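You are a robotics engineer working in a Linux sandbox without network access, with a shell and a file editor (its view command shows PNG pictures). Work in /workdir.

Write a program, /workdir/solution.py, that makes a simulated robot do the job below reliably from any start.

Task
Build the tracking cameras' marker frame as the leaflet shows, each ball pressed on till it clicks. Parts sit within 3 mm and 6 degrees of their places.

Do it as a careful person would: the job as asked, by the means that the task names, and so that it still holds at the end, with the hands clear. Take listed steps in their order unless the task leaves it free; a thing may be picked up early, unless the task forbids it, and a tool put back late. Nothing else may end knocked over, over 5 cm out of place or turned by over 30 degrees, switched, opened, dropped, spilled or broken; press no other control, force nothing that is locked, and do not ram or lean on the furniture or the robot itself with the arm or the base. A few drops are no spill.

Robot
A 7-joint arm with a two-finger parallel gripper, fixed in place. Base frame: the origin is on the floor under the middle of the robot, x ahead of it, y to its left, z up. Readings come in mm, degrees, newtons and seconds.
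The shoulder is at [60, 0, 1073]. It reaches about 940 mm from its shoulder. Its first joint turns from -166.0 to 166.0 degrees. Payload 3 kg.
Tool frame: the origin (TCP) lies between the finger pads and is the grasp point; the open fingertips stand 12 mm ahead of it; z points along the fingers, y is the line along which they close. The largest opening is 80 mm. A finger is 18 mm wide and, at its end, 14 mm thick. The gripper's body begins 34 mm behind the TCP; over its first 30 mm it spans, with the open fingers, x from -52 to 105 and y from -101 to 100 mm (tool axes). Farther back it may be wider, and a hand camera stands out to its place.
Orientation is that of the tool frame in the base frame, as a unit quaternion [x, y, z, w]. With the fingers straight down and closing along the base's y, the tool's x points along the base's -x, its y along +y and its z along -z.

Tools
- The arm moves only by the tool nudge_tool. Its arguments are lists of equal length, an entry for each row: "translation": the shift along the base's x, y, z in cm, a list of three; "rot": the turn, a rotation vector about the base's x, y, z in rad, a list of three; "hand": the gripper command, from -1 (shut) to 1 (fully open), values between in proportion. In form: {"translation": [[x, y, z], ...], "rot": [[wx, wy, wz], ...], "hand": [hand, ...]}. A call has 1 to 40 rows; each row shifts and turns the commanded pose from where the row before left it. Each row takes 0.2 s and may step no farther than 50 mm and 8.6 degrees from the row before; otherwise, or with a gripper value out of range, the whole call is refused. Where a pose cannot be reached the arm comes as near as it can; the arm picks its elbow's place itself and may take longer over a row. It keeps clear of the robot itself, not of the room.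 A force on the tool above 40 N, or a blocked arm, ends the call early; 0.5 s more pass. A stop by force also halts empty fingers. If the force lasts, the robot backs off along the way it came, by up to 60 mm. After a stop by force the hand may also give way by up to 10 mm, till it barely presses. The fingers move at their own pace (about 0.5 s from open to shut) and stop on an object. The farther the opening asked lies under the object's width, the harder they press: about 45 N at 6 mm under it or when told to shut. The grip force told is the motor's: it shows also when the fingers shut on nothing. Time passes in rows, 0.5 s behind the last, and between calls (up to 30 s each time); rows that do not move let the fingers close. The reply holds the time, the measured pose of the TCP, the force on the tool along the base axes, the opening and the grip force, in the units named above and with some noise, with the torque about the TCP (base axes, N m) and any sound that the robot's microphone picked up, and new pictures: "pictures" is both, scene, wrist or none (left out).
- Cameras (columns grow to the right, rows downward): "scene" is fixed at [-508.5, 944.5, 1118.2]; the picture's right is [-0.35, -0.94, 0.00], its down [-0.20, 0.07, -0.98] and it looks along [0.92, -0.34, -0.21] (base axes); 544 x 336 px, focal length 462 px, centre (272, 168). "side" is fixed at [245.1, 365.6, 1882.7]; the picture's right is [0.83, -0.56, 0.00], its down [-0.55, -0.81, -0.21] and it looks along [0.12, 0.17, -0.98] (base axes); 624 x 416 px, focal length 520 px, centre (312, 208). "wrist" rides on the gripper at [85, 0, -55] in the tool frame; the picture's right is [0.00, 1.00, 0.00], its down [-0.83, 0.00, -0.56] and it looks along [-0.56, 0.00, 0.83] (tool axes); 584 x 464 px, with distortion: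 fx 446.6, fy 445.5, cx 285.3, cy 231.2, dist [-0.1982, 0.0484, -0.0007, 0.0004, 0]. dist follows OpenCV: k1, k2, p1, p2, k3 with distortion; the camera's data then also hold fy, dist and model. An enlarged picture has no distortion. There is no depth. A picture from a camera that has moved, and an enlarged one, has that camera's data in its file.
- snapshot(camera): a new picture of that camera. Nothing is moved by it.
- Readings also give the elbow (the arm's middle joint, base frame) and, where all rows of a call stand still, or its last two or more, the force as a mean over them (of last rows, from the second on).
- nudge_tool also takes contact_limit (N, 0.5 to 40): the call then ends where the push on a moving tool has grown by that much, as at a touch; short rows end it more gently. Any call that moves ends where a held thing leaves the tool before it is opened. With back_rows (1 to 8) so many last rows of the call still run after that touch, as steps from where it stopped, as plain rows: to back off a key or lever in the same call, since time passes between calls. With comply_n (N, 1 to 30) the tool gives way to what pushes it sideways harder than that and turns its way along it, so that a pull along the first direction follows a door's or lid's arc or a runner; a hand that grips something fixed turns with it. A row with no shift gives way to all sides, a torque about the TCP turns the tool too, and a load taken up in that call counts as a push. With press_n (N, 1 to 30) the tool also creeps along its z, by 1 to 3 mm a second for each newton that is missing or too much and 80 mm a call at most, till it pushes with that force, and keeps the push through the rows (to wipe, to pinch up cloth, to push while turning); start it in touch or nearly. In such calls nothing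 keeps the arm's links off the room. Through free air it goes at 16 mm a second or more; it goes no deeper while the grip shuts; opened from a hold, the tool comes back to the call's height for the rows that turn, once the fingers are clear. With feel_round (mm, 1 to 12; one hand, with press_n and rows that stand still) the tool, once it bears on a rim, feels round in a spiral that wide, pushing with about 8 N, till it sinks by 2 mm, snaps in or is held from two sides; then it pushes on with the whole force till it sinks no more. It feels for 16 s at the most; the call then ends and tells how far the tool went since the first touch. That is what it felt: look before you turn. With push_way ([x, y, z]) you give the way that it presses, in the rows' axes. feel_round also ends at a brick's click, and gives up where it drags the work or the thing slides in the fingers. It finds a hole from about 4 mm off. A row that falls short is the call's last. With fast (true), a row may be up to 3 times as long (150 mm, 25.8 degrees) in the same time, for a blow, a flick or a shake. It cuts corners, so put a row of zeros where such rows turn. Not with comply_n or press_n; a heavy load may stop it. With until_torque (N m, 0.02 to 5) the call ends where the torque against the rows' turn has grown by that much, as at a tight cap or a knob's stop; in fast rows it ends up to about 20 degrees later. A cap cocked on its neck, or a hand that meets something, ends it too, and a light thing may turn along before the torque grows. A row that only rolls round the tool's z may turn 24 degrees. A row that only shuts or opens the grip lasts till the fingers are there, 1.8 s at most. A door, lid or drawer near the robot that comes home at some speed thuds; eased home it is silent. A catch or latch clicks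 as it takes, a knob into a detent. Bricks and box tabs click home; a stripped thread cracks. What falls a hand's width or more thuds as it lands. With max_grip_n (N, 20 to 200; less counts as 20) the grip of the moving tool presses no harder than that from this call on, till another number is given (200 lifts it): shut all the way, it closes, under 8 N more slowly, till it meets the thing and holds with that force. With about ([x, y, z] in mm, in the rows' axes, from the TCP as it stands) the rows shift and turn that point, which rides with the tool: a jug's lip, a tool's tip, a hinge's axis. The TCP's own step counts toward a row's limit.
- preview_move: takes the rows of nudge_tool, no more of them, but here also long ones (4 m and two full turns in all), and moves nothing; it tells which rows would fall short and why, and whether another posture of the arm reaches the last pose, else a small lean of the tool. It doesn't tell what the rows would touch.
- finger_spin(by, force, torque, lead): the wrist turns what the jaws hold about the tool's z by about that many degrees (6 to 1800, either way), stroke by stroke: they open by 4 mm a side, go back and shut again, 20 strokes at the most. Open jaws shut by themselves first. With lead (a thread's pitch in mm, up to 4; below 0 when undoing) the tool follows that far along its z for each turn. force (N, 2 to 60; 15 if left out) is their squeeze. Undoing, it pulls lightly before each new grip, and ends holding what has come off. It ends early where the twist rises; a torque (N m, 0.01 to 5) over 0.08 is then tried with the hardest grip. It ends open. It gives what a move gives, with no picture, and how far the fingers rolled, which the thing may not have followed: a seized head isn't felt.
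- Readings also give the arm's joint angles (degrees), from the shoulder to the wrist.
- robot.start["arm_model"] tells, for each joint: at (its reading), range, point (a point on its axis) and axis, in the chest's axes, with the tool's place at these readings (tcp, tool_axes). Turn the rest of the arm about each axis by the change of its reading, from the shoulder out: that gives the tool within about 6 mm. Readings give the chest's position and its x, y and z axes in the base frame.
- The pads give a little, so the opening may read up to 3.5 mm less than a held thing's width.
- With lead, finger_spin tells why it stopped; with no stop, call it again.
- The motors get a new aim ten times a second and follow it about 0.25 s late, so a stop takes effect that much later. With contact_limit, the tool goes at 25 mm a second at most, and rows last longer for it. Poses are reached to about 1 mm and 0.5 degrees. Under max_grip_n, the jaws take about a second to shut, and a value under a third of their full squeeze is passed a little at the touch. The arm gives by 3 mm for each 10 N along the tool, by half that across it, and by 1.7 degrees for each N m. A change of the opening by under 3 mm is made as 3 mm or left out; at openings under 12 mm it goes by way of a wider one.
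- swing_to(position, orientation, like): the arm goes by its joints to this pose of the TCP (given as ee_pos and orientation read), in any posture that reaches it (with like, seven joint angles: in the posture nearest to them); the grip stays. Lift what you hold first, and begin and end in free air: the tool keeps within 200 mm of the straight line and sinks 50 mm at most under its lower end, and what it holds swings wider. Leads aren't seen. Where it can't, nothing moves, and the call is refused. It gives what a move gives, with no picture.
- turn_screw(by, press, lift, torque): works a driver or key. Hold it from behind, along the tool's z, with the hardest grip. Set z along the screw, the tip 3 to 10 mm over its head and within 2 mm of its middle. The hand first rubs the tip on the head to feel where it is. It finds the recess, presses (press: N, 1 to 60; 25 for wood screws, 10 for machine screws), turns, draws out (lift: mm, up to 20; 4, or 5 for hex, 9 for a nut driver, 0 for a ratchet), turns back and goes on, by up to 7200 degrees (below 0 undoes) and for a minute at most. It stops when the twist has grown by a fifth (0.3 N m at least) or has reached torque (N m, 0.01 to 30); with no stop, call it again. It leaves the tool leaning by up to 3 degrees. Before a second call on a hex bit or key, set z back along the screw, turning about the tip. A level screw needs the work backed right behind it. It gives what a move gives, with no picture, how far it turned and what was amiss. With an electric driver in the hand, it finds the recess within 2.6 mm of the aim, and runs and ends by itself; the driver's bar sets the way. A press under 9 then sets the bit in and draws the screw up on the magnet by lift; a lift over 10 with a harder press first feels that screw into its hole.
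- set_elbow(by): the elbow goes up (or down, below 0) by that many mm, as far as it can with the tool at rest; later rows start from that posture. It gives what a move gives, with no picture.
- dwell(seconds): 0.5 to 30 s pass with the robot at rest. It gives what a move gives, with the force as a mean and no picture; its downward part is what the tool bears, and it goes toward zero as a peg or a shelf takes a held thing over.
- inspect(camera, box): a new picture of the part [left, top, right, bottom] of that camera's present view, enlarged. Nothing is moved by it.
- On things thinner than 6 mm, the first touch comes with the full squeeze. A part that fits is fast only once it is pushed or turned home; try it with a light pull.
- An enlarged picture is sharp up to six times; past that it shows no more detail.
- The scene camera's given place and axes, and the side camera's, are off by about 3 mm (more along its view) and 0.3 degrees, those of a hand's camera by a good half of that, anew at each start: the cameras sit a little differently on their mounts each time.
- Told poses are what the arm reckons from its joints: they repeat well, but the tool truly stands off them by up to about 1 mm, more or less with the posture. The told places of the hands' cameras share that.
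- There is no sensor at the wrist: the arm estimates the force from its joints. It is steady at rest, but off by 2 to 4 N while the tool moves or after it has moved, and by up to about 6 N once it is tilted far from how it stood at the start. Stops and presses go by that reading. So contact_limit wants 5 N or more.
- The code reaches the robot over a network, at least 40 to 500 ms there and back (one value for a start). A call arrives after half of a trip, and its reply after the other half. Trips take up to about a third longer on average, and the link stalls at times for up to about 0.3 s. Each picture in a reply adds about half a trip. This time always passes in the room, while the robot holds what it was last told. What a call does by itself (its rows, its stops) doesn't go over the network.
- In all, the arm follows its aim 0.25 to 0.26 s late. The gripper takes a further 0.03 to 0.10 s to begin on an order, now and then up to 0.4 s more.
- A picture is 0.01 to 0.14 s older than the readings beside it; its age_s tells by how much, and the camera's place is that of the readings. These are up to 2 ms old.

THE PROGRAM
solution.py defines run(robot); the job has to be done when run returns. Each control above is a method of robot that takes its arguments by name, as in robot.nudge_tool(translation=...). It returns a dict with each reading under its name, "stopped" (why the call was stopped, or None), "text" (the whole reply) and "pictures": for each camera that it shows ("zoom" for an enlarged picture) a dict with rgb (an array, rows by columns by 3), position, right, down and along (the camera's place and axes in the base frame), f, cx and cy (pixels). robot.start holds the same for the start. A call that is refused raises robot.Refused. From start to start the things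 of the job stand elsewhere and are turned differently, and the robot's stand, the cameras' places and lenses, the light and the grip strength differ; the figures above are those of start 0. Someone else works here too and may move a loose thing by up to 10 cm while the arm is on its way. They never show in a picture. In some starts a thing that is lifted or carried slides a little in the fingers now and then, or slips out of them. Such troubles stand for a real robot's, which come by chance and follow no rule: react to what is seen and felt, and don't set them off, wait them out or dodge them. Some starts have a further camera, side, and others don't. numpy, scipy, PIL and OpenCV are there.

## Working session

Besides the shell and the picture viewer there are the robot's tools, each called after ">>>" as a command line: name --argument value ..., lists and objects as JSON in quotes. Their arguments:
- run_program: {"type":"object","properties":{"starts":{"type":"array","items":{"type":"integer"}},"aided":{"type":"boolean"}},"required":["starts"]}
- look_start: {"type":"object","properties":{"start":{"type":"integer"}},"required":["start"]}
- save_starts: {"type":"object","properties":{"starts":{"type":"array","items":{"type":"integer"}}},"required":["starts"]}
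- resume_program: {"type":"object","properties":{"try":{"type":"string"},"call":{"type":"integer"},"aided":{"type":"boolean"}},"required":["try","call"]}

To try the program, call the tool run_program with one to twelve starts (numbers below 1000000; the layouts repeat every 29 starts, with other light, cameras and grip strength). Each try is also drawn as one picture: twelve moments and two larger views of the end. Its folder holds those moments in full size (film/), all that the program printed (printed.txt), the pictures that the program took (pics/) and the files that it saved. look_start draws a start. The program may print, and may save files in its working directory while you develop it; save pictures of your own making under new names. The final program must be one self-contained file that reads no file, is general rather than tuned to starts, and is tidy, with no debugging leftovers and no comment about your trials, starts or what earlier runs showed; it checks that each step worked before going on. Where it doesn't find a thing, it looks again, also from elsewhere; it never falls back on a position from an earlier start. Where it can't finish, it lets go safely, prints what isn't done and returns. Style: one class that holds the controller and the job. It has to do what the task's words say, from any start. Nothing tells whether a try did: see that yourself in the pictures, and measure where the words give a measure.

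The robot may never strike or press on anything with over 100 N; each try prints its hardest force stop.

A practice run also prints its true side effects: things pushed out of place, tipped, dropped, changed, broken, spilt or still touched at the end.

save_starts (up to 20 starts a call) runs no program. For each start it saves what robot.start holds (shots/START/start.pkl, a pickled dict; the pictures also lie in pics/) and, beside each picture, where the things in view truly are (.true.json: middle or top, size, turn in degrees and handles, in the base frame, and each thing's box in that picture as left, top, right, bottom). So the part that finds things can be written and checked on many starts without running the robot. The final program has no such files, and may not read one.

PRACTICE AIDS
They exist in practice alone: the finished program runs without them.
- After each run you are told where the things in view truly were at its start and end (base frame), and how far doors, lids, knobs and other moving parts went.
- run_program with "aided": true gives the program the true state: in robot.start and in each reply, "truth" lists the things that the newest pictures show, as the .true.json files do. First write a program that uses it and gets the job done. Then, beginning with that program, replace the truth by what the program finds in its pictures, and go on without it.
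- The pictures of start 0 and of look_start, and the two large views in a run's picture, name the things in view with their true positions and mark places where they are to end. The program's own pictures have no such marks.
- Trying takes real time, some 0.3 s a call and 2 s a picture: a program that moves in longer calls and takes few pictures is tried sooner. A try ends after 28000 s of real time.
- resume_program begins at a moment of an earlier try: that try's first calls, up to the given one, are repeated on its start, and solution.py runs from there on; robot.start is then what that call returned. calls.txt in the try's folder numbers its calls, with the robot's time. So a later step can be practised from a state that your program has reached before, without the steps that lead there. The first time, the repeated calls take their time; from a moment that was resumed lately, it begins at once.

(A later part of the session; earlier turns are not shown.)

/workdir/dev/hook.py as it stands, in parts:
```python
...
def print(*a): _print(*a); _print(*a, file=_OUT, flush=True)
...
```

```bash
cd /workdir && ls runs/054_start267 && cat runs/054_start227/printed.txt | head; cat > dev/check.py <<'EOF'
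"""stdin: 'start N' lines, each followed by its 'truly, at the end' line"""
import sys, re, numpy as np
for line in sys.stdin:
    if not line.strip(): continue
    tag = line.split(':')[0]
    T = [(n.strip(), np.array(eval(p)), float(a)) for n, p, a in re.findall(r'([a-z ]+) middle (\[[^\]]*\]), turned (-?[\d.]+)', line)]
    g = {n: (p, a) for n, p, a in T}; b, yaw = g['corner block']
    h = lambda a: np.array([np.cos(np.radians(a)), np.sin(np.radians(a)), 0])
    want = {'red arm': b + 107.3 * h(yaw), 'green arm': b + 87.3 * h(yaw + 90), 'blue post': b + [0, 0, 52], 'red post': b + 176.3 * h(yaw) + [0, 0, 25], 'green post': b + 136.3 * h(yaw + 90) + [0, 0, 37]}
    err = {n: np.linalg.norm(g[n][0] - w) for n, w in want.items()}
    balls = [p for n, p, a in T if n == 'marker ball']
    be = [min(np.linalg.norm(p - g[n][0] - [0, 0, dz]) for p in balls) for n, dz in (('blue post', 68), ('green post', 53), ('red post', 40))]
    ang = [(g['red arm'][1] - yaw + 180) % 360 - 180, (g['green arm'][1] - yaw - 90 + 180) % 360 - 180]
    print(tag, ' '.join(f'{n}:{e:.1f}' for n, e in err.items()), 'balls', np.round(be, 1), 'arm turn', ang)
EOF
python dev/check.py <<'EOF'
227: corner block middle [377.0, 481.0, 784.0], turned 9.0 degrees; red arm middle [482.0, 498.0, 784.0], turned 9.0 degrees; green arm middle [363.0, 568.0, 784.0], turned 99.0 degrees; green post middle [356.0, 616.0, 821.0], turned -36.0 degrees; blue post middle [376.0, 481.0, 836.0], turned -36.0 degrees; red post middle [551.0, 509.0, 809.0], turned 26.0 degrees; marker ball middle [356.0, 616.0, 874.0], turned -52.0 degrees; marker ball middle [376.0, 481.0, 904.0], turned -67.0 degrees; marker ball middle [551.0, 509.0, 849.0], turned -36.0
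228: corner block middle [604.0, 515.0, 784.0], turned 141.0 degrees; red arm middle [520.0, 581.0, 784.0], turned 142.0 degrees; green arm middle [550.0, 447.0, 784.0], turned -129.0 degrees; green post middle [519.0, 408.0, 821.0], turned -54.0 degrees; blue post middle [603.0, 515.0, 836.0], turned -53.0 degrees; red post middle [466.0, 624.0, 809.0], turned -65.0 degrees; marker ball middle [603.0, 515.0, 904.0], turned -39.0 degrees; marker ball middle [519.0, 408.0, 874.0], turned -53.0 degrees; marker ball middle [466.0, 624.0, 849.0], turned -39.0
229: corner block middle [413.0, 510.0, 784.0], turned -2.0 degrees; red arm middle [520.0, 507.0, 784.0], turned -1.0 degrees; green arm middle [415.0, 597.0, 784.0], turned 88.0 degrees; green post middle [417.0, 647.0, 821.0], turned -31.0 degrees; blue post middle [413.0, 510.0, 836.0], turned -32.0 degrees; red post middle [589.0, 506.0, 809.0], turned 153.0 degrees; marker ball middle [589.0, 506.0, 849.0], turned -106.0 degrees; marker ball middle [417.0, 647.0, 874.0], turned -1.0 degrees; marker ball middle [413.0, 510.0, 904.0], turned -1.0
230: corner block middle [367.0, 558.0, 784.0], turned 9.0 degrees; red arm middle [473.0, 574.0, 784.0], turned 9.0 degrees; green arm middle [354.0, 643.0, 784.0], turned 99.0 degrees; green post middle [347.0, 692.0, 821.0], turned -67.0 degrees; blue post middle [367.0, 558.0, 836.0], turned -66.0 degrees; red post middle [541.0, 584.0, 809.0], turned 60.0 degrees; marker ball middle [367.0, 558.0, 904.0], turned -81.0 degrees; marker ball middle [347.0, 692.0, 874.0], turned -21.0 degrees; marker ball middle [541.0, 584.0, 849.0], turned -66.0
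231: corner block middle [294.0, 481.0, 784.0], turned 24.0 degrees; red arm middle [392.0, 524.0, 784.0], turned 24.0 degrees; green arm middle [258.0, 560.0, 784.0], turned 115.0 degrees; green post middle [238.0, 604.0, 821.0], turned -66.0 degrees; blue post middle [294.0, 480.0, 836.0], turned -66.0 degrees; red post middle [454.0, 553.0, 809.0], turned -103.0 degrees; marker ball middle [238.0, 604.0, 874.0], turned -51.0 degrees; marker ball middle [294.0, 480.0, 904.0], turned -51.0 degrees; marker ball middle [454.0, 553.0, 849.0], turned -66.0
232: corner block middle [321.0, 598.0, 784.0], turned 6.0 degrees; red arm middle [427.0, 610.0, 784.0], turned 6.0 degrees; green arm middle [312.0, 685.0, 784.0], turned 96.0 degrees; green post middle [307.0, 733.0, 821.0], turned -69.0 degrees; blue post middle [320.0, 598.0, 836.0], turned -68.0 degrees; red post middle [496.0, 618.0, 809.0], turned -93.0 degrees; marker ball middle [320.0, 598.0, 904.0], turned -84.0 degrees; marker ball middle [496.0, 618.0, 849.0], turned -54.0 degrees; marker ball middle [307.0, 733.0, 874.0], turned -23.0
233: corner block middle [433.0, 358.0, 784.0], turned 30.0 degrees; red arm middle [526.0, 411.0, 784.0], turned 30.0 degrees; green arm middle [390.0, 434.0, 784.0], turned 120.0 degrees; green post middle [366.0, 476.0, 821.0], turned -15.0 degrees; blue post middle [433.0, 358.0, 836.0], turned -15.0 degrees; red post middle [586.0, 446.0, 809.0], turned 74.0 degrees; marker ball middle [586.0, 446.0, 849.0], turned -15.0 degrees; marker ball middle [366.0, 476.0, 874.0], turned 15.0 degrees; marker ball middle [433.0, 358.0, 904.0], turned -45.0
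234: corner block middle [452.0, 442.0, 784.0], turned -7.0 degrees; red arm middle [558.0, 430.0, 784.0], turned -7.0 degrees; green arm middle [462.0, 530.0, 784.0], turned 83.0 degrees; green post middle [467.0, 578.0, 821.0], turned -52.0 degrees; blue post middle [452.0, 442.0, 836.0], turned -51.0 degrees; red post middle [627.0, 423.0, 809.0], turned -38.0 degrees; marker ball middle [627.0, 423.0, 849.0], turned -36.0 degrees; marker ball middle [452.0, 442.0, 904.0], turned -21.0 degrees; marker ball middle [467.0, 578.0, 874.0], turned -52.0
235: corner block middle [357.0, 556.0, 784.0], turned -36.0 degrees; red arm middle [444.0, 494.0, 784.0], turned -35.0 degrees; green arm middle [407.0, 627.0, 784.0], turned 54.0 degrees; green post middle [435.0, 666.0, 821.0], turned -51.0 degrees; blue post middle [357.0, 556.0, 836.0], turned -51.0 degrees; red post middle [500.0, 454.0, 809.0], turned 76.0 degrees; marker ball middle [500.0, 454.0, 849.0], turned -35.0 degrees; marker ball middle [357.0, 556.0, 904.0], turned -51.0 degrees; marker ball middle [435.0, 666.0, 874.0], turned -51.0
236: corner block middle [343.0, 582.0, 784.0], turned -5.0 degrees; red arm middle [449.0, 574.0, 784.0], turned -4.0 degrees; green arm middle [350.0, 669.0, 784.0], turned 85.0 degrees; green post middle [354.0, 718.0, 821.0], turned -50.0 degrees; blue post middle [343.0, 583.0, 836.0], turned -49.0 degrees; red post middle [518.0, 568.0, 809.0], turned 173.0 degrees; marker ball middle [518.0, 568.0, 849.0], turned -50.0 degrees; marker ball middle [354.0, 718.0, 874.0], turned -20.0 degrees; marker ball middle [343.0, 583.0, 904.0], turned -65.0
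237: corner block middle [347.0, 514.0, 784.0], turned 27.0 degrees; red arm middle [443.0, 564.0, 784.0], turned 27.0 degrees; green arm middle [307.0, 592.0, 784.0], turned 117.0 degrees; green post middle [284.0, 635.0, 821.0], turned -48.0 degrees; blue post middle [347.0, 514.0, 836.0], turned -48.0 degrees; red post middle [504.0, 595.0, 809.0], turned -5.0 degrees; marker ball middle [504.0, 595.0, 849.0], turned -48.0 degrees; marker ball middle [284.0, 635.0, 874.0], turned -48.0 degrees; marker ball middle [347.0, 514.0, 904.0], turned -48.0
267: corner block middle [795.0, 192.0, 784.0], turned 127.0 degrees; red arm middle [730.0, 278.0, 784.0], turned 127.0 degrees; green arm middle [726.0, 140.0, 784.0], turned -143.0 degrees; green post middle [687.0, 110.0, 821.0], turned -68.0 degrees; blue post middle [795.0, 192.0, 836.0], turned -68.0 degrees; red post middle [689.0, 333.0, 809.0], turned -41.0 degrees; marker ball middle [687.0, 110.0, 874.0], turned -53.0 degrees; marker ball middle [689.0, 333.0, 849.0], turned -68.0 degrees; marker ball middle [795.0, 192.0, 904.0], turned -68.0
EOF
```

```text
calls.txt
film
film.png
pics
printed.txt
solution.py
Setback: the red arm has left the fingers.
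The frame is built.
227 red arm:1.0 green arm:0.8 blue post:1.0 red post:0.4 green post:0.5 balls [0. 0. 0.] arm turn [0.0, 0.0]
228 red arm:1.6 green arm:1.0 blue post:1.0 red post:2.2 green post:1.3 balls [0. 0. 0.] arm turn [1.0, 0.0]
229 red arm:0.8 green arm:1.1 blue post:0.0 red post:2.2 green post:1.1 balls [0. 0. 0.] arm turn [1.0, 0.0]
230 red arm:0.8 green arm:1.4 blue post:0.0 red post:1.6 green post:1.5 balls [0. 0. 0.] arm turn [0.0, 0.0]
231 red arm:0.6 green arm:0.9 blue post:1.0 red post:1.1 green post:1.6 balls [0. 0. 0.] arm turn [0.0, 1.0]
232 red arm:1.1 green arm:0.2 blue post:1.0 red post:1.6 green post:0.6 balls [0. 0. 0.] arm turn [0.0, 0.0]
233 red arm:0.7 green arm:0.8 blue post:0.0 red post:0.4 green post:1.2 balls [0. 0. 0.] arm turn [0.0, 0.0]
234 red arm:1.2 green arm:1.5 blue post:0.0 red post:2.5 green post:1.8 balls [0. 0. 0.] arm turn [0.0, 0.0]
235 red arm:1.1 green arm:1.4 blue post:0.0 red post:1.7 green post:2.1 balls [0. 0. 0.] arm turn [1.0, 0.0]
236 red arm:1.6 green arm:0.6 blue post:1.0 red post:1.5 green post:0.9 balls [0. 0. 0.] arm turn [1.0, 0.0]
237 red arm:1.3 green arm:0.4 blue post:0.0 red post:1.0 green post:1.2 balls [0. 0. 0.] arm turn [0.0, 0.0]
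267 red arm:0.5 green arm:0.9 blue post:0.0 red post:0.2 green post:0.9 balls [0. 0. 0.] arm turn [0.0, 0.0]
```

View /workdir/runs/054_start267/film.png

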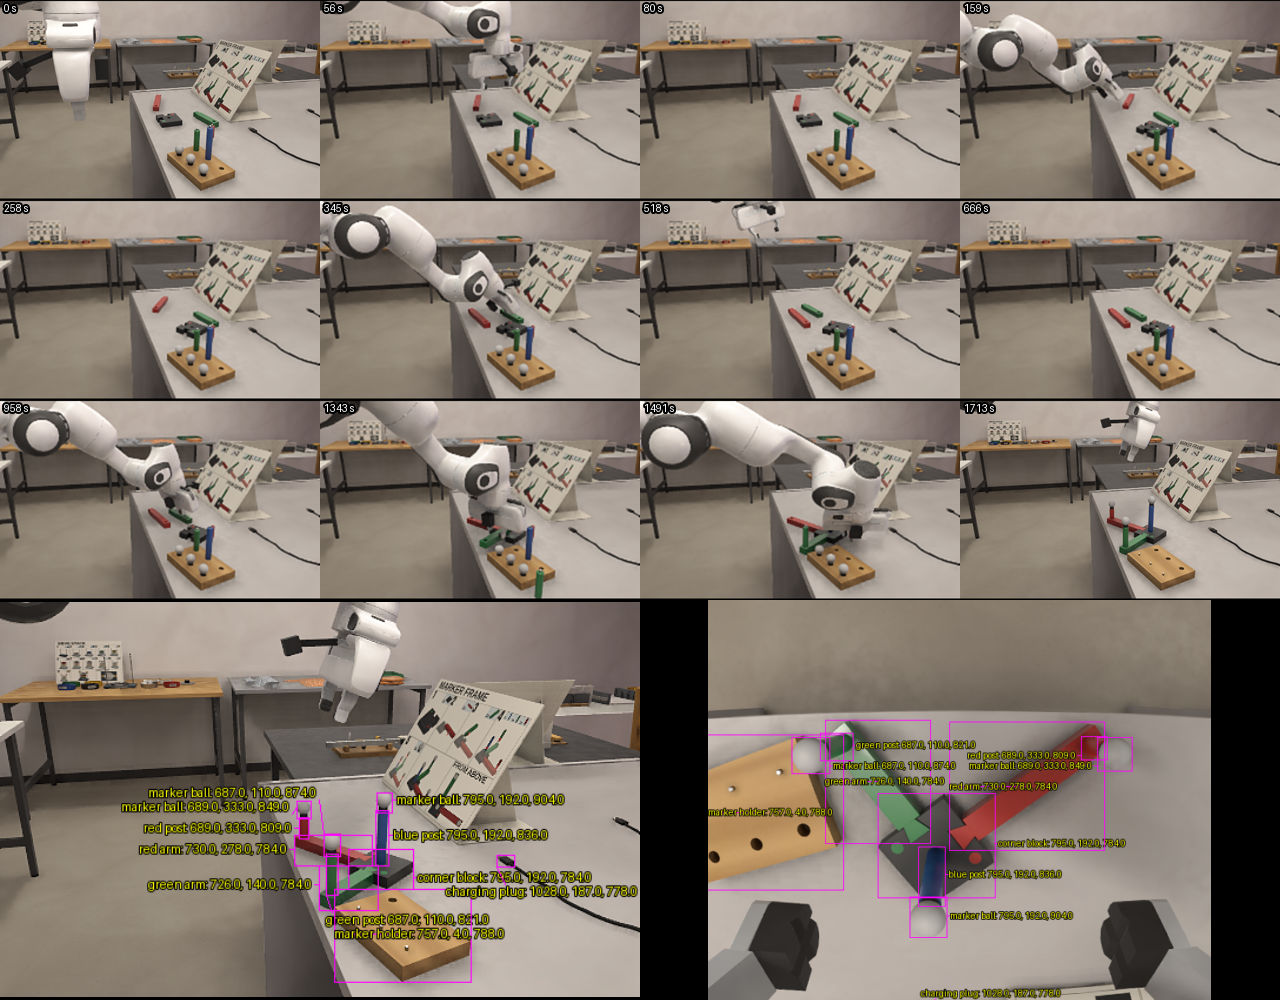

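>>> run_program --starts '[239,240,241,242,243,244,245,246,247,248,249,250]' --aided false

```text
start 239: the program ran to its end; ended at 866 s after 531 calls; force stops 0; side effects: none; picture: runs/055_start239/film.png
truly, at the start (base frame, mm): corner block middle [498.0, 511.0, 784.0], turned 99.0 degrees; red arm middle [188.0, 778.0, 784.0], turned -58.0 degrees; green arm middle [305.0, 820.0, 784.0], turned -160.0 degrees; green post middle [635.0, 423.0, 823.0], turned -54.0 degrees; blue post middle [667.0, 379.0, 838.0], turned -54.0 degrees; red post middle [562.0, 578.0, 805.0], turned 115.0 degrees; marker ball middle [650.0, 299.0, 811.0], turned -54.0 degrees; marker ball middle [618.0, 344.0, 811.0], turned -54.0 degrees; marker ball middle [586.0, 388.0, 811.0], turned -54.0 degrees
truly, at the end (base frame, mm): corner block middle [378.0, 603.0, 784.0], turned 8.0 degrees; red arm middle [484.0, 620.0, 784.0], turned 9.0 degrees; green arm middle [366.0, 689.0, 784.0], turned 98.0 degrees; green post middle [359.0, 737.0, 821.0], turned -52.0 degrees; blue post middle [379.0, 603.0, 836.0], turned -52.0 degrees; red post middle [553.0, 631.0, 809.0], turned 109.0 degrees; marker ball middle [553.0, 631.0, 849.0], turned -51.0 degrees; marker ball middle [359.0, 737.0, 874.0], turned -7.0 degrees; marker ball middle [379.0, 603.0, 904.0], turned -81.0 degrees; charging plug middle [595.0, 789.0, 778.0], turned 141.0 degrees; leaflet middle [429.0, 1000.0, 907.0], turned -33.0 degrees; marker holder middle [643.0, 361.0, 788.0], turned -54.0 degrees
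Setback: the block has left the fingers.
The frame is built.

start 240: the program ran to its end; ended at 662 s after 450 calls; force stops 0; side effects: none; picture: runs/055_start240/film.png
truly, at the start (base frame, mm): corner block middle [281.0, 527.0, 784.0], turned -133.0 degrees; red arm middle [289.0, 687.0, 784.0], turned -45.0 degrees; green arm middle [133.0, 760.0, 784.0], turned -109.0 degrees; green post middle [551.0, 368.0, 823.0], turned -34.0 degrees; blue post middle [596.0, 337.0, 838.0], turned -34.0 degrees; red post middle [568.0, 509.0, 805.0], turned -105.0 degrees; marker ball middle [609.0, 257.0, 811.0], turned -34.0 degrees; marker ball middle [563.0, 287.0, 811.0], turned -34.0 degrees; marker ball middle [517.0, 318.0, 811.0], turned -34.0 degrees; marker holder middle [580.0, 312.0, 788.0], turned -34.0 degrees
truly, at the end (base frame, mm): corner block middle [442.0, 587.0, 784.0], turned 168.0 degrees; red arm middle [337.0, 610.0, 784.0], turned 168.0 degrees; green arm middle [423.0, 502.0, 784.0], turned -102.0 degrees; green post middle [412.0, 454.0, 821.0], turned -57.0 degrees; blue post middle [441.0, 587.0, 836.0], turned -27.0 degrees; red post middle [270.0, 625.0, 809.0], turned -102.0 degrees; marker ball middle [412.0, 454.0, 874.0], turned -12.0 degrees; marker ball middle [441.0, 587.0, 904.0], turned -12.0 degrees; marker ball middle [270.0, 625.0, 849.0], turned -12.0 degrees; charging plug middle [524.0, 718.0, 778.0], turned 141.0 degrees; leaflet middle [344.0, 913.0, 907.0], turned -44.0 degrees; marker holder middle [579.0, 312.0, 788.0], turned -34.0 degrees
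The frame is built.

start 241: the program ran to its end; ended at 781 s after 514 calls; force stops 0; side effects: none; picture: runs/055_start241/film.png
truly, at the start (base frame, mm): corner block middle [523.0, 517.0, 784.0], turned -109.0 degrees; red arm middle [420.0, 622.0, 784.0], turned -96.0 degrees; green arm middle [249.0, 695.0, 784.0], turned -174.0 degrees; green post middle [736.0, 464.0, 823.0], turned -48.0 degrees; blue post middle [772.0, 423.0, 838.0], turned -48.0 degrees; red post middle [672.0, 239.0, 805.0], turned 5.0 degrees; marker ball middle [765.0, 342.0, 811.0], turned -48.0 degrees; marker ball middle [728.0, 383.0, 811.0], turned -48.0 degrees; marker ball middle [691.0, 424.0, 811.0], turned -48.0 degrees
truly, at the end (base frame, mm): corner block middle [484.0, 462.0, 784.0], turned -57.0 degrees; red arm middle [543.0, 374.0, 784.0], turned -57.0 degrees; green arm middle [557.0, 511.0, 784.0], turned 34.0 degrees; green post middle [598.0, 538.0, 821.0], turned -101.0 degrees; blue post middle [484.0, 462.0, 836.0], turned -56.0 degrees; red post middle [581.0, 316.0, 809.0], turned 8.0 degrees; marker ball middle [581.0, 316.0, 849.0], turned -27.0 degrees; marker ball middle [598.0, 538.0, 874.0], turned -56.0 degrees; marker ball middle [484.0, 462.0, 904.0], turned -56.0 degrees; marker holder middle [750.0, 403.0, 788.0], turned -48.0 degrees; charging plug middle [630.0, 683.0, 778.0], turned 141.0 degrees
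Setback: the green arm has left the fingers.
The frame is built.

start 242: the program ran to its end; ended at 588 s after 412 calls; force stops 0; side effects: none; picture: runs/055_start242/film.png
truly, at the start (base frame, mm): corner block middle [567.0, 37.0, 784.0], turned 56.0 degrees; red arm middle [569.0, 461.0, 784.0], turned -163.0 degrees; green arm middle [595.0, 275.0, 784.0], turned 38.0 degrees; green post middle [590.0, -152.0, 823.0], turned -99.0 degrees; blue post middle [582.0, -207.0, 838.0], turned -99.0 degrees; red post middle [826.0, -70.0, 805.0], turned 169.0 degrees; marker ball middle [514.0, -252.0, 811.0], turned -99.0 degrees; marker ball middle [522.0, -198.0, 811.0], turned -99.0 degrees; marker ball middle [531.0, -143.0, 811.0], turned -99.0 degrees; marker holder middle [552.0, -202.0, 788.0], turned -99.0 degrees
truly, at the end (base frame, mm): corner block middle [571.0, 36.0, 784.0], turned -27.0 degrees; red arm middle [666.0, -13.0, 784.0], turned -27.0 degrees; green arm middle [611.0, 114.0, 784.0], turned 63.0 degrees; green post middle [634.0, 158.0, 821.0], turned -102.0 degrees; blue post middle [570.0, 36.0, 836.0], turned -102.0 degrees; red post middle [727.0, -44.0, 809.0], turned 142.0 degrees; marker ball middle [727.0, -44.0, 849.0], turned -87.0 degrees; marker ball middle [634.0, 158.0, 874.0], turned -87.0 degrees; marker ball middle [570.0, 36.0, 904.0], turned -87.0 degrees; charging plug middle [828.0, 137.0, 778.0], turned 96.0 degrees; marker holder middle [552.0, -202.0, 788.0], turned -99.0 degrees
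The frame is built.

start 243: the program ran to its end; ended at 662 s after 477 calls; force stops 0; side effects: none; picture: runs/055_start243/film.png
truly, at the start (base frame, mm): corner block middle [394.0, 522.0, 784.0], turned 57.0 degrees; red arm middle [138.0, 794.0, 784.0], turned 95.0 degrees; green arm middle [240.0, 645.0, 784.0], turned 94.0 degrees; green post middle [548.0, 530.0, 823.0], turned -6.0 degrees; blue post middle [602.0, 524.0, 838.0], turned -6.0 degrees; red post middle [612.0, 293.0, 805.0], turned -170.0 degrees; marker ball middle [651.0, 458.0, 811.0], turned -6.0 degrees; marker ball middle [596.0, 464.0, 811.0], turned -6.0 degrees; marker ball middle [541.0, 470.0, 811.0], turned -6.0 degrees; marker holder middle [599.0, 494.0, 788.0], turned -6.0 degrees; charging plug middle [524.0, 718.0, 778.0], turned 141.0 degrees
truly, at the end (base frame, mm): corner block middle [323.0, 528.0, 784.0], turned 34.0 degrees; red arm middle [412.0, 588.0, 784.0], turned 34.0 degrees; green arm middle [274.0, 600.0, 784.0], turned 125.0 degrees; green post middle [247.0, 640.0, 821.0], turned -10.0 degrees; blue post middle [323.0, 528.0, 836.0], turned -10.0 degrees; red post middle [469.0, 627.0, 809.0], turned -166.0 degrees; marker ball middle [469.0, 627.0, 849.0], turned -11.0 degrees; marker ball middle [247.0, 640.0, 874.0], turned 4.0 degrees; marker ball middle [323.0, 528.0, 904.0], turned -25.0 degrees; charging plug middle [524.0, 718.0, 778.0], turned 141.0 degrees; leaflet middle [339.0, 911.0, 907.0], turned -42.0 degrees; marker holder middle [599.0, 494.0, 788.0], turned -6.0 degrees
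Setback: the block is not where it was.
The frame is built.

start 244: the program ran to its end; ended at 808 s after 435 calls; force stops 0; side effects: none; picture: runs/055_start244/film.png
truly, at the start (base frame, mm): corner block middle [500.0, 427.0, 784.0], turned -162.0 degrees; red arm middle [356.0, 614.0, 784.0], turned -128.0 degrees; green arm middle [253.0, 754.0, 784.0], turned 91.0 degrees; green post middle [713.0, 438.0, 823.0], turned -64.0 degrees; blue post middle [737.0, 389.0, 838.0], turned -64.0 degrees; red post middle [479.0, 608.0, 805.0], turned -117.0 degrees; marker ball middle [708.0, 313.0, 811.0], turned -64.0 degrees; marker ball middle [683.0, 362.0, 811.0], turned -64.0 degrees; marker ball middle [659.0, 411.0, 811.0], turned -64.0 degrees
truly, at the end (base frame, mm): corner block middle [478.0, 433.0, 784.0], turned -51.0 degrees; red arm middle [544.0, 349.0, 784.0], turned -52.0 degrees; green arm middle [546.0, 487.0, 784.0], turned 38.0 degrees; green post middle [585.0, 517.0, 821.0], turned -82.0 degrees; blue post middle [478.0, 433.0, 836.0], turned -66.0 degrees; red post middle [587.0, 295.0, 809.0], turned -124.0 degrees; marker ball middle [587.0, 295.0, 849.0], turned -66.0 degrees; marker ball middle [585.0, 517.0, 874.0], turned -36.0 degrees; marker ball middle [478.0, 433.0, 904.0], turned -51.0 degrees; marker holder middle [710.0, 375.0, 788.0], turned -64.0 degrees; charging plug middle [594.0, 718.0, 778.0], turned 141.0 degrees
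The frame is built.

start 245: the program ran to its end; ended at 765 s after 444 calls; force stops 0; side effects: none; picture: runs/055_start245/film.png
truly, at the start (base frame, mm): corner block middle [501.0, 402.0, 784.0], turned 86.0 degrees; red arm middle [235.0, 609.0, 784.0], turned -58.0 degrees; green arm middle [407.0, 574.0, 784.0], turned -11.0 degrees; green post middle [632.0, 387.0, 823.0], turned -46.0 degrees; blue post middle [671.0, 347.0, 838.0], turned -46.0 degrees; red post middle [616.0, 189.0, 805.0], turned 66.0 degrees; marker ball middle [665.0, 266.0, 811.0], turned -46.0 degrees; marker ball middle [627.0, 306.0, 811.0], turned -46.0 degrees; marker ball middle [589.0, 345.0, 811.0], turned -46.0 degrees
truly, at the end (base frame, mm): corner block middle [403.0, 445.0, 784.0], turned 23.0 degrees; red arm middle [501.0, 487.0, 784.0], turned 24.0 degrees; green arm middle [368.0, 525.0, 784.0], turned 113.0 degrees; green post middle [349.0, 570.0, 821.0], turned -52.0 degrees; blue post middle [403.0, 445.0, 836.0], turned -51.0 degrees; red post middle [564.0, 515.0, 809.0], turned 59.0 degrees; marker ball middle [403.0, 445.0, 904.0], turned -52.0 degrees; marker ball middle [564.0, 515.0, 849.0], turned -37.0 degrees; marker ball middle [349.0, 570.0, 874.0], turned -67.0 degrees; charging plug middle [594.0, 648.0, 778.0], turned 141.0 degrees; leaflet middle [417.0, 829.0, 907.0], turned -41.0 degrees; marker holder middle [649.0, 327.0, 788.0], turned -46.0 degrees
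Setback: the block has left the fingers.
The frame is built.

start 246: the program ran to its end; ended at 675 s after 466 calls; force stops 0; side effects: none; picture: runs/055_start246/film.png
truly, at the start (base frame, mm): corner block middle [366.0, 633.0, 784.0], turned -70.0 degrees; red arm middle [112.0, 780.0, 784.0], turned -30.0 degrees; green arm middle [391.0, 771.0, 784.0], turned -43.0 degrees; green post middle [482.0, 492.0, 823.0], turned -27.0 degrees; blue post middle [531.0, 466.0, 838.0], turned -27.0 degrees; red post middle [621.0, 514.0, 805.0], turned -129.0 degrees; marker ball middle [552.0, 388.0, 811.0], turned -27.0 degrees; marker ball middle [503.0, 413.0, 811.0], turned -27.0 degrees; marker ball middle [455.0, 438.0, 811.0], turned -27.0 degrees
truly, at the end (base frame, mm): corner block middle [326.0, 575.0, 784.0], turned 14.0 degrees; red arm middle [429.0, 601.0, 784.0], turned 14.0 degrees; green arm middle [305.0, 660.0, 784.0], turned 103.0 degrees; green post middle [294.0, 708.0, 821.0], turned -32.0 degrees; blue post middle [325.0, 576.0, 836.0], turned -32.0 degrees; red post middle [496.0, 617.0, 809.0], turned -115.0 degrees; marker ball middle [496.0, 617.0, 849.0], turned -31.0 degrees; marker ball middle [325.0, 576.0, 904.0], turned -2.0 degrees; marker ball middle [294.0, 708.0, 874.0], turned 13.0 degrees; charging plug middle [524.0, 789.0, 778.0], turned 141.0 degrees; marker holder middle [517.0, 440.0, 788.0], turned -27.0 degrees; leaflet middle [364.0, 1028.0, 907.0], turned -46.0 degrees
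The frame is built.

start 247: the program ran to its end; ended at 663 s after 480 calls; force stops 0; side effects: none; picture: runs/055_start247/film.png
truly, at the start (base frame, mm): corner block middle [391.0, 605.0, 784.0], turned 20.0 degrees; red arm middle [111.0, 745.0, 784.0], turned 149.0 degrees; green arm middle [215.0, 572.0, 784.0], turned -70.0 degrees; green post middle [453.0, 489.0, 823.0], turned -28.0 degrees; blue post middle [501.0, 463.0, 838.0], turned -28.0 degrees; red post middle [313.0, 568.0, 805.0], turned 83.0 degrees; marker ball middle [522.0, 385.0, 811.0], turned -28.0 degrees; marker ball middle [473.0, 410.0, 811.0], turned -28.0 degrees; marker ball middle [425.0, 436.0, 811.0], turned -28.0 degrees; marker holder middle [487.0, 437.0, 788.0], turned -28.0 degrees
truly, at the end (base frame, mm): corner block middle [272.0, 705.0, 784.0], turned 171.0 degrees; red arm middle [165.0, 723.0, 784.0], turned 171.0 degrees; green arm middle [258.0, 619.0, 784.0], turned -99.0 degrees; green post middle [251.0, 571.0, 821.0], turned -39.0 degrees; blue post middle [271.0, 705.0, 836.0], turned -23.0 degrees; red post middle [97.0, 733.0, 809.0], turned 103.0 degrees; marker ball middle [97.0, 733.0, 849.0], turned 6.0 degrees; marker ball middle [271.0, 705.0, 904.0], turned -24.0 degrees; marker ball middle [251.0, 571.0, 874.0], turned -24.0 degrees; leaflet middle [296.0, 976.0, 907.0], turned -33.0 degrees; charging plug middle [453.0, 718.0, 778.0], turned 141.0 degrees
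The frame is built.

start 248: the program ran to its end; ended at 587 s after 414 calls; force stops 0; side effects: none; picture: runs/055_start248/film.png
truly, at the start (base frame, mm): corner block middle [413.0, 653.0, 784.0], turned 134.0 degrees; red arm middle [50.0, 430.0, 784.0], turned 7.0 degrees; green arm middle [99.0, 627.0, 784.0], turned -1.0 degrees; green post middle [484.0, 492.0, 823.0], turned 7.0 degrees; blue post middle [539.0, 498.0, 838.0], turned 7.0 degrees; red post middle [615.0, 624.0, 805.0], turned -107.0 degrees; marker ball middle [601.0, 445.0, 811.0], turned 7.0 degrees; marker ball middle [546.0, 439.0, 811.0], turned 7.0 degrees; marker ball middle [491.0, 432.0, 811.0], turned 7.0 degrees
truly, at the end (base frame, mm): corner block middle [299.0, 491.0, 784.0], turned 54.0 degrees; red arm middle [362.0, 577.0, 784.0], turned 54.0 degrees; green arm middle [228.0, 543.0, 784.0], turned 144.0 degrees; green post middle [189.0, 572.0, 821.0], turned 6.0 degrees; blue post middle [298.0, 491.0, 836.0], turned 9.0 degrees; red post middle [402.0, 633.0, 809.0], turned -173.0 degrees; marker ball middle [402.0, 633.0, 849.0], turned 9.0 degrees; marker ball middle [189.0, 572.0, 874.0], turned -6.0 degrees; marker ball middle [298.0, 491.0, 904.0], turned -7.0 degrees; charging plug middle [313.0, 728.0, 778.0], turned -174.0 degrees; marker holder middle [542.0, 468.0, 788.0], turned 7.0 degrees; leaflet middle [25.0, 800.0, 907.0], turned 7.0 degrees
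The frame is built.

start 249: the program ran to its end; ended at 742 s after 430 calls; force stops 0; side effects: none; picture: runs/055_start249/film.png
truly, at the start (base frame, mm): corner block middle [485.0, 531.0, 784.0], turned -81.0 degrees; red arm middle [190.0, 707.0, 784.0], turned -169.0 degrees; green arm middle [410.0, 646.0, 784.0], turned 141.0 degrees; green post middle [630.0, 305.0, 823.0], turned -59.0 degrees; blue post middle [658.0, 258.0, 838.0], turned -59.0 degrees; red post middle [609.0, 566.0, 805.0], turned -47.0 degrees; marker ball middle [635.0, 180.0, 811.0], turned -59.0 degrees; marker ball middle [607.0, 228.0, 811.0], turned -59.0 degrees; marker ball middle [579.0, 275.0, 811.0], turned -59.0 degrees; marker holder middle [633.0, 243.0, 788.0], turned -59.0 degrees
truly, at the end (base frame, mm): corner block middle [383.0, 491.0, 784.0], turned 8.0 degrees; red arm middle [488.0, 506.0, 784.0], turned 8.0 degrees; green arm middle [371.0, 577.0, 784.0], turned 98.0 degrees; green post middle [363.0, 625.0, 821.0], turned -52.0 degrees; blue post middle [383.0, 491.0, 836.0], turned -52.0 degrees; red post middle [556.0, 516.0, 809.0], turned 35.0 degrees; marker ball middle [383.0, 491.0, 904.0], turned -67.0 degrees; marker ball middle [556.0, 516.0, 849.0], turned -52.0 degrees; marker ball middle [363.0, 625.0, 874.0], turned -82.0 degrees; charging plug middle [594.0, 648.0, 778.0], turned 141.0 degrees; leaflet middle [444.0, 867.0, 907.0], turned -53.0 degrees
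The frame is built.

start 250: the program ran to its end; ended at 660 s after 459 calls; force stops 0; side effects: none; picture: runs/055_start250/film.png
truly, at the start (base frame, mm): corner block middle [419.0, 571.0, 784.0], turned 119.0 degrees; red arm middle [309.0, 726.0, 784.0], turned -67.0 degrees; green arm middle [261.0, 626.0, 784.0], turned -42.0 degrees; green post middle [545.0, 491.0, 823.0], turned -50.0 degrees; blue post middle [580.0, 448.0, 838.0], turned -50.0 degrees; red post middle [429.0, 313.0, 805.0], turned -120.0 degrees; marker ball middle [570.0, 368.0, 811.0], turned -50.0 degrees; marker ball middle [534.0, 410.0, 811.0], turned -50.0 degrees; marker ball middle [499.0, 452.0, 811.0], turned -50.0 degrees
truly, at the end (base frame, mm): corner block middle [418.0, 568.0, 784.0], turned 133.0 degrees; red arm middle [345.0, 646.0, 784.0], turned 133.0 degrees; green arm middle [353.0, 508.0, 784.0], turned -137.0 degrees; green post middle [317.0, 474.0, 821.0], turned -48.0 degrees; blue post middle [418.0, 567.0, 836.0], turned -47.0 degrees; red post middle [298.0, 696.0, 809.0], turned -93.0 degrees; marker ball middle [418.0, 567.0, 904.0], turned -62.0 degrees; marker ball middle [298.0, 696.0, 849.0], turned -48.0 degrees; marker ball middle [317.0, 474.0, 874.0], turned -47.0 degrees; charging plug middle [524.0, 647.0, 778.0], turned 141.0 degrees; marker holder middle [557.0, 429.0, 788.0], turned -50.0 degrees; leaflet middle [386.0, 910.0, 907.0], turned -50.0 degrees
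The frame is built.
```

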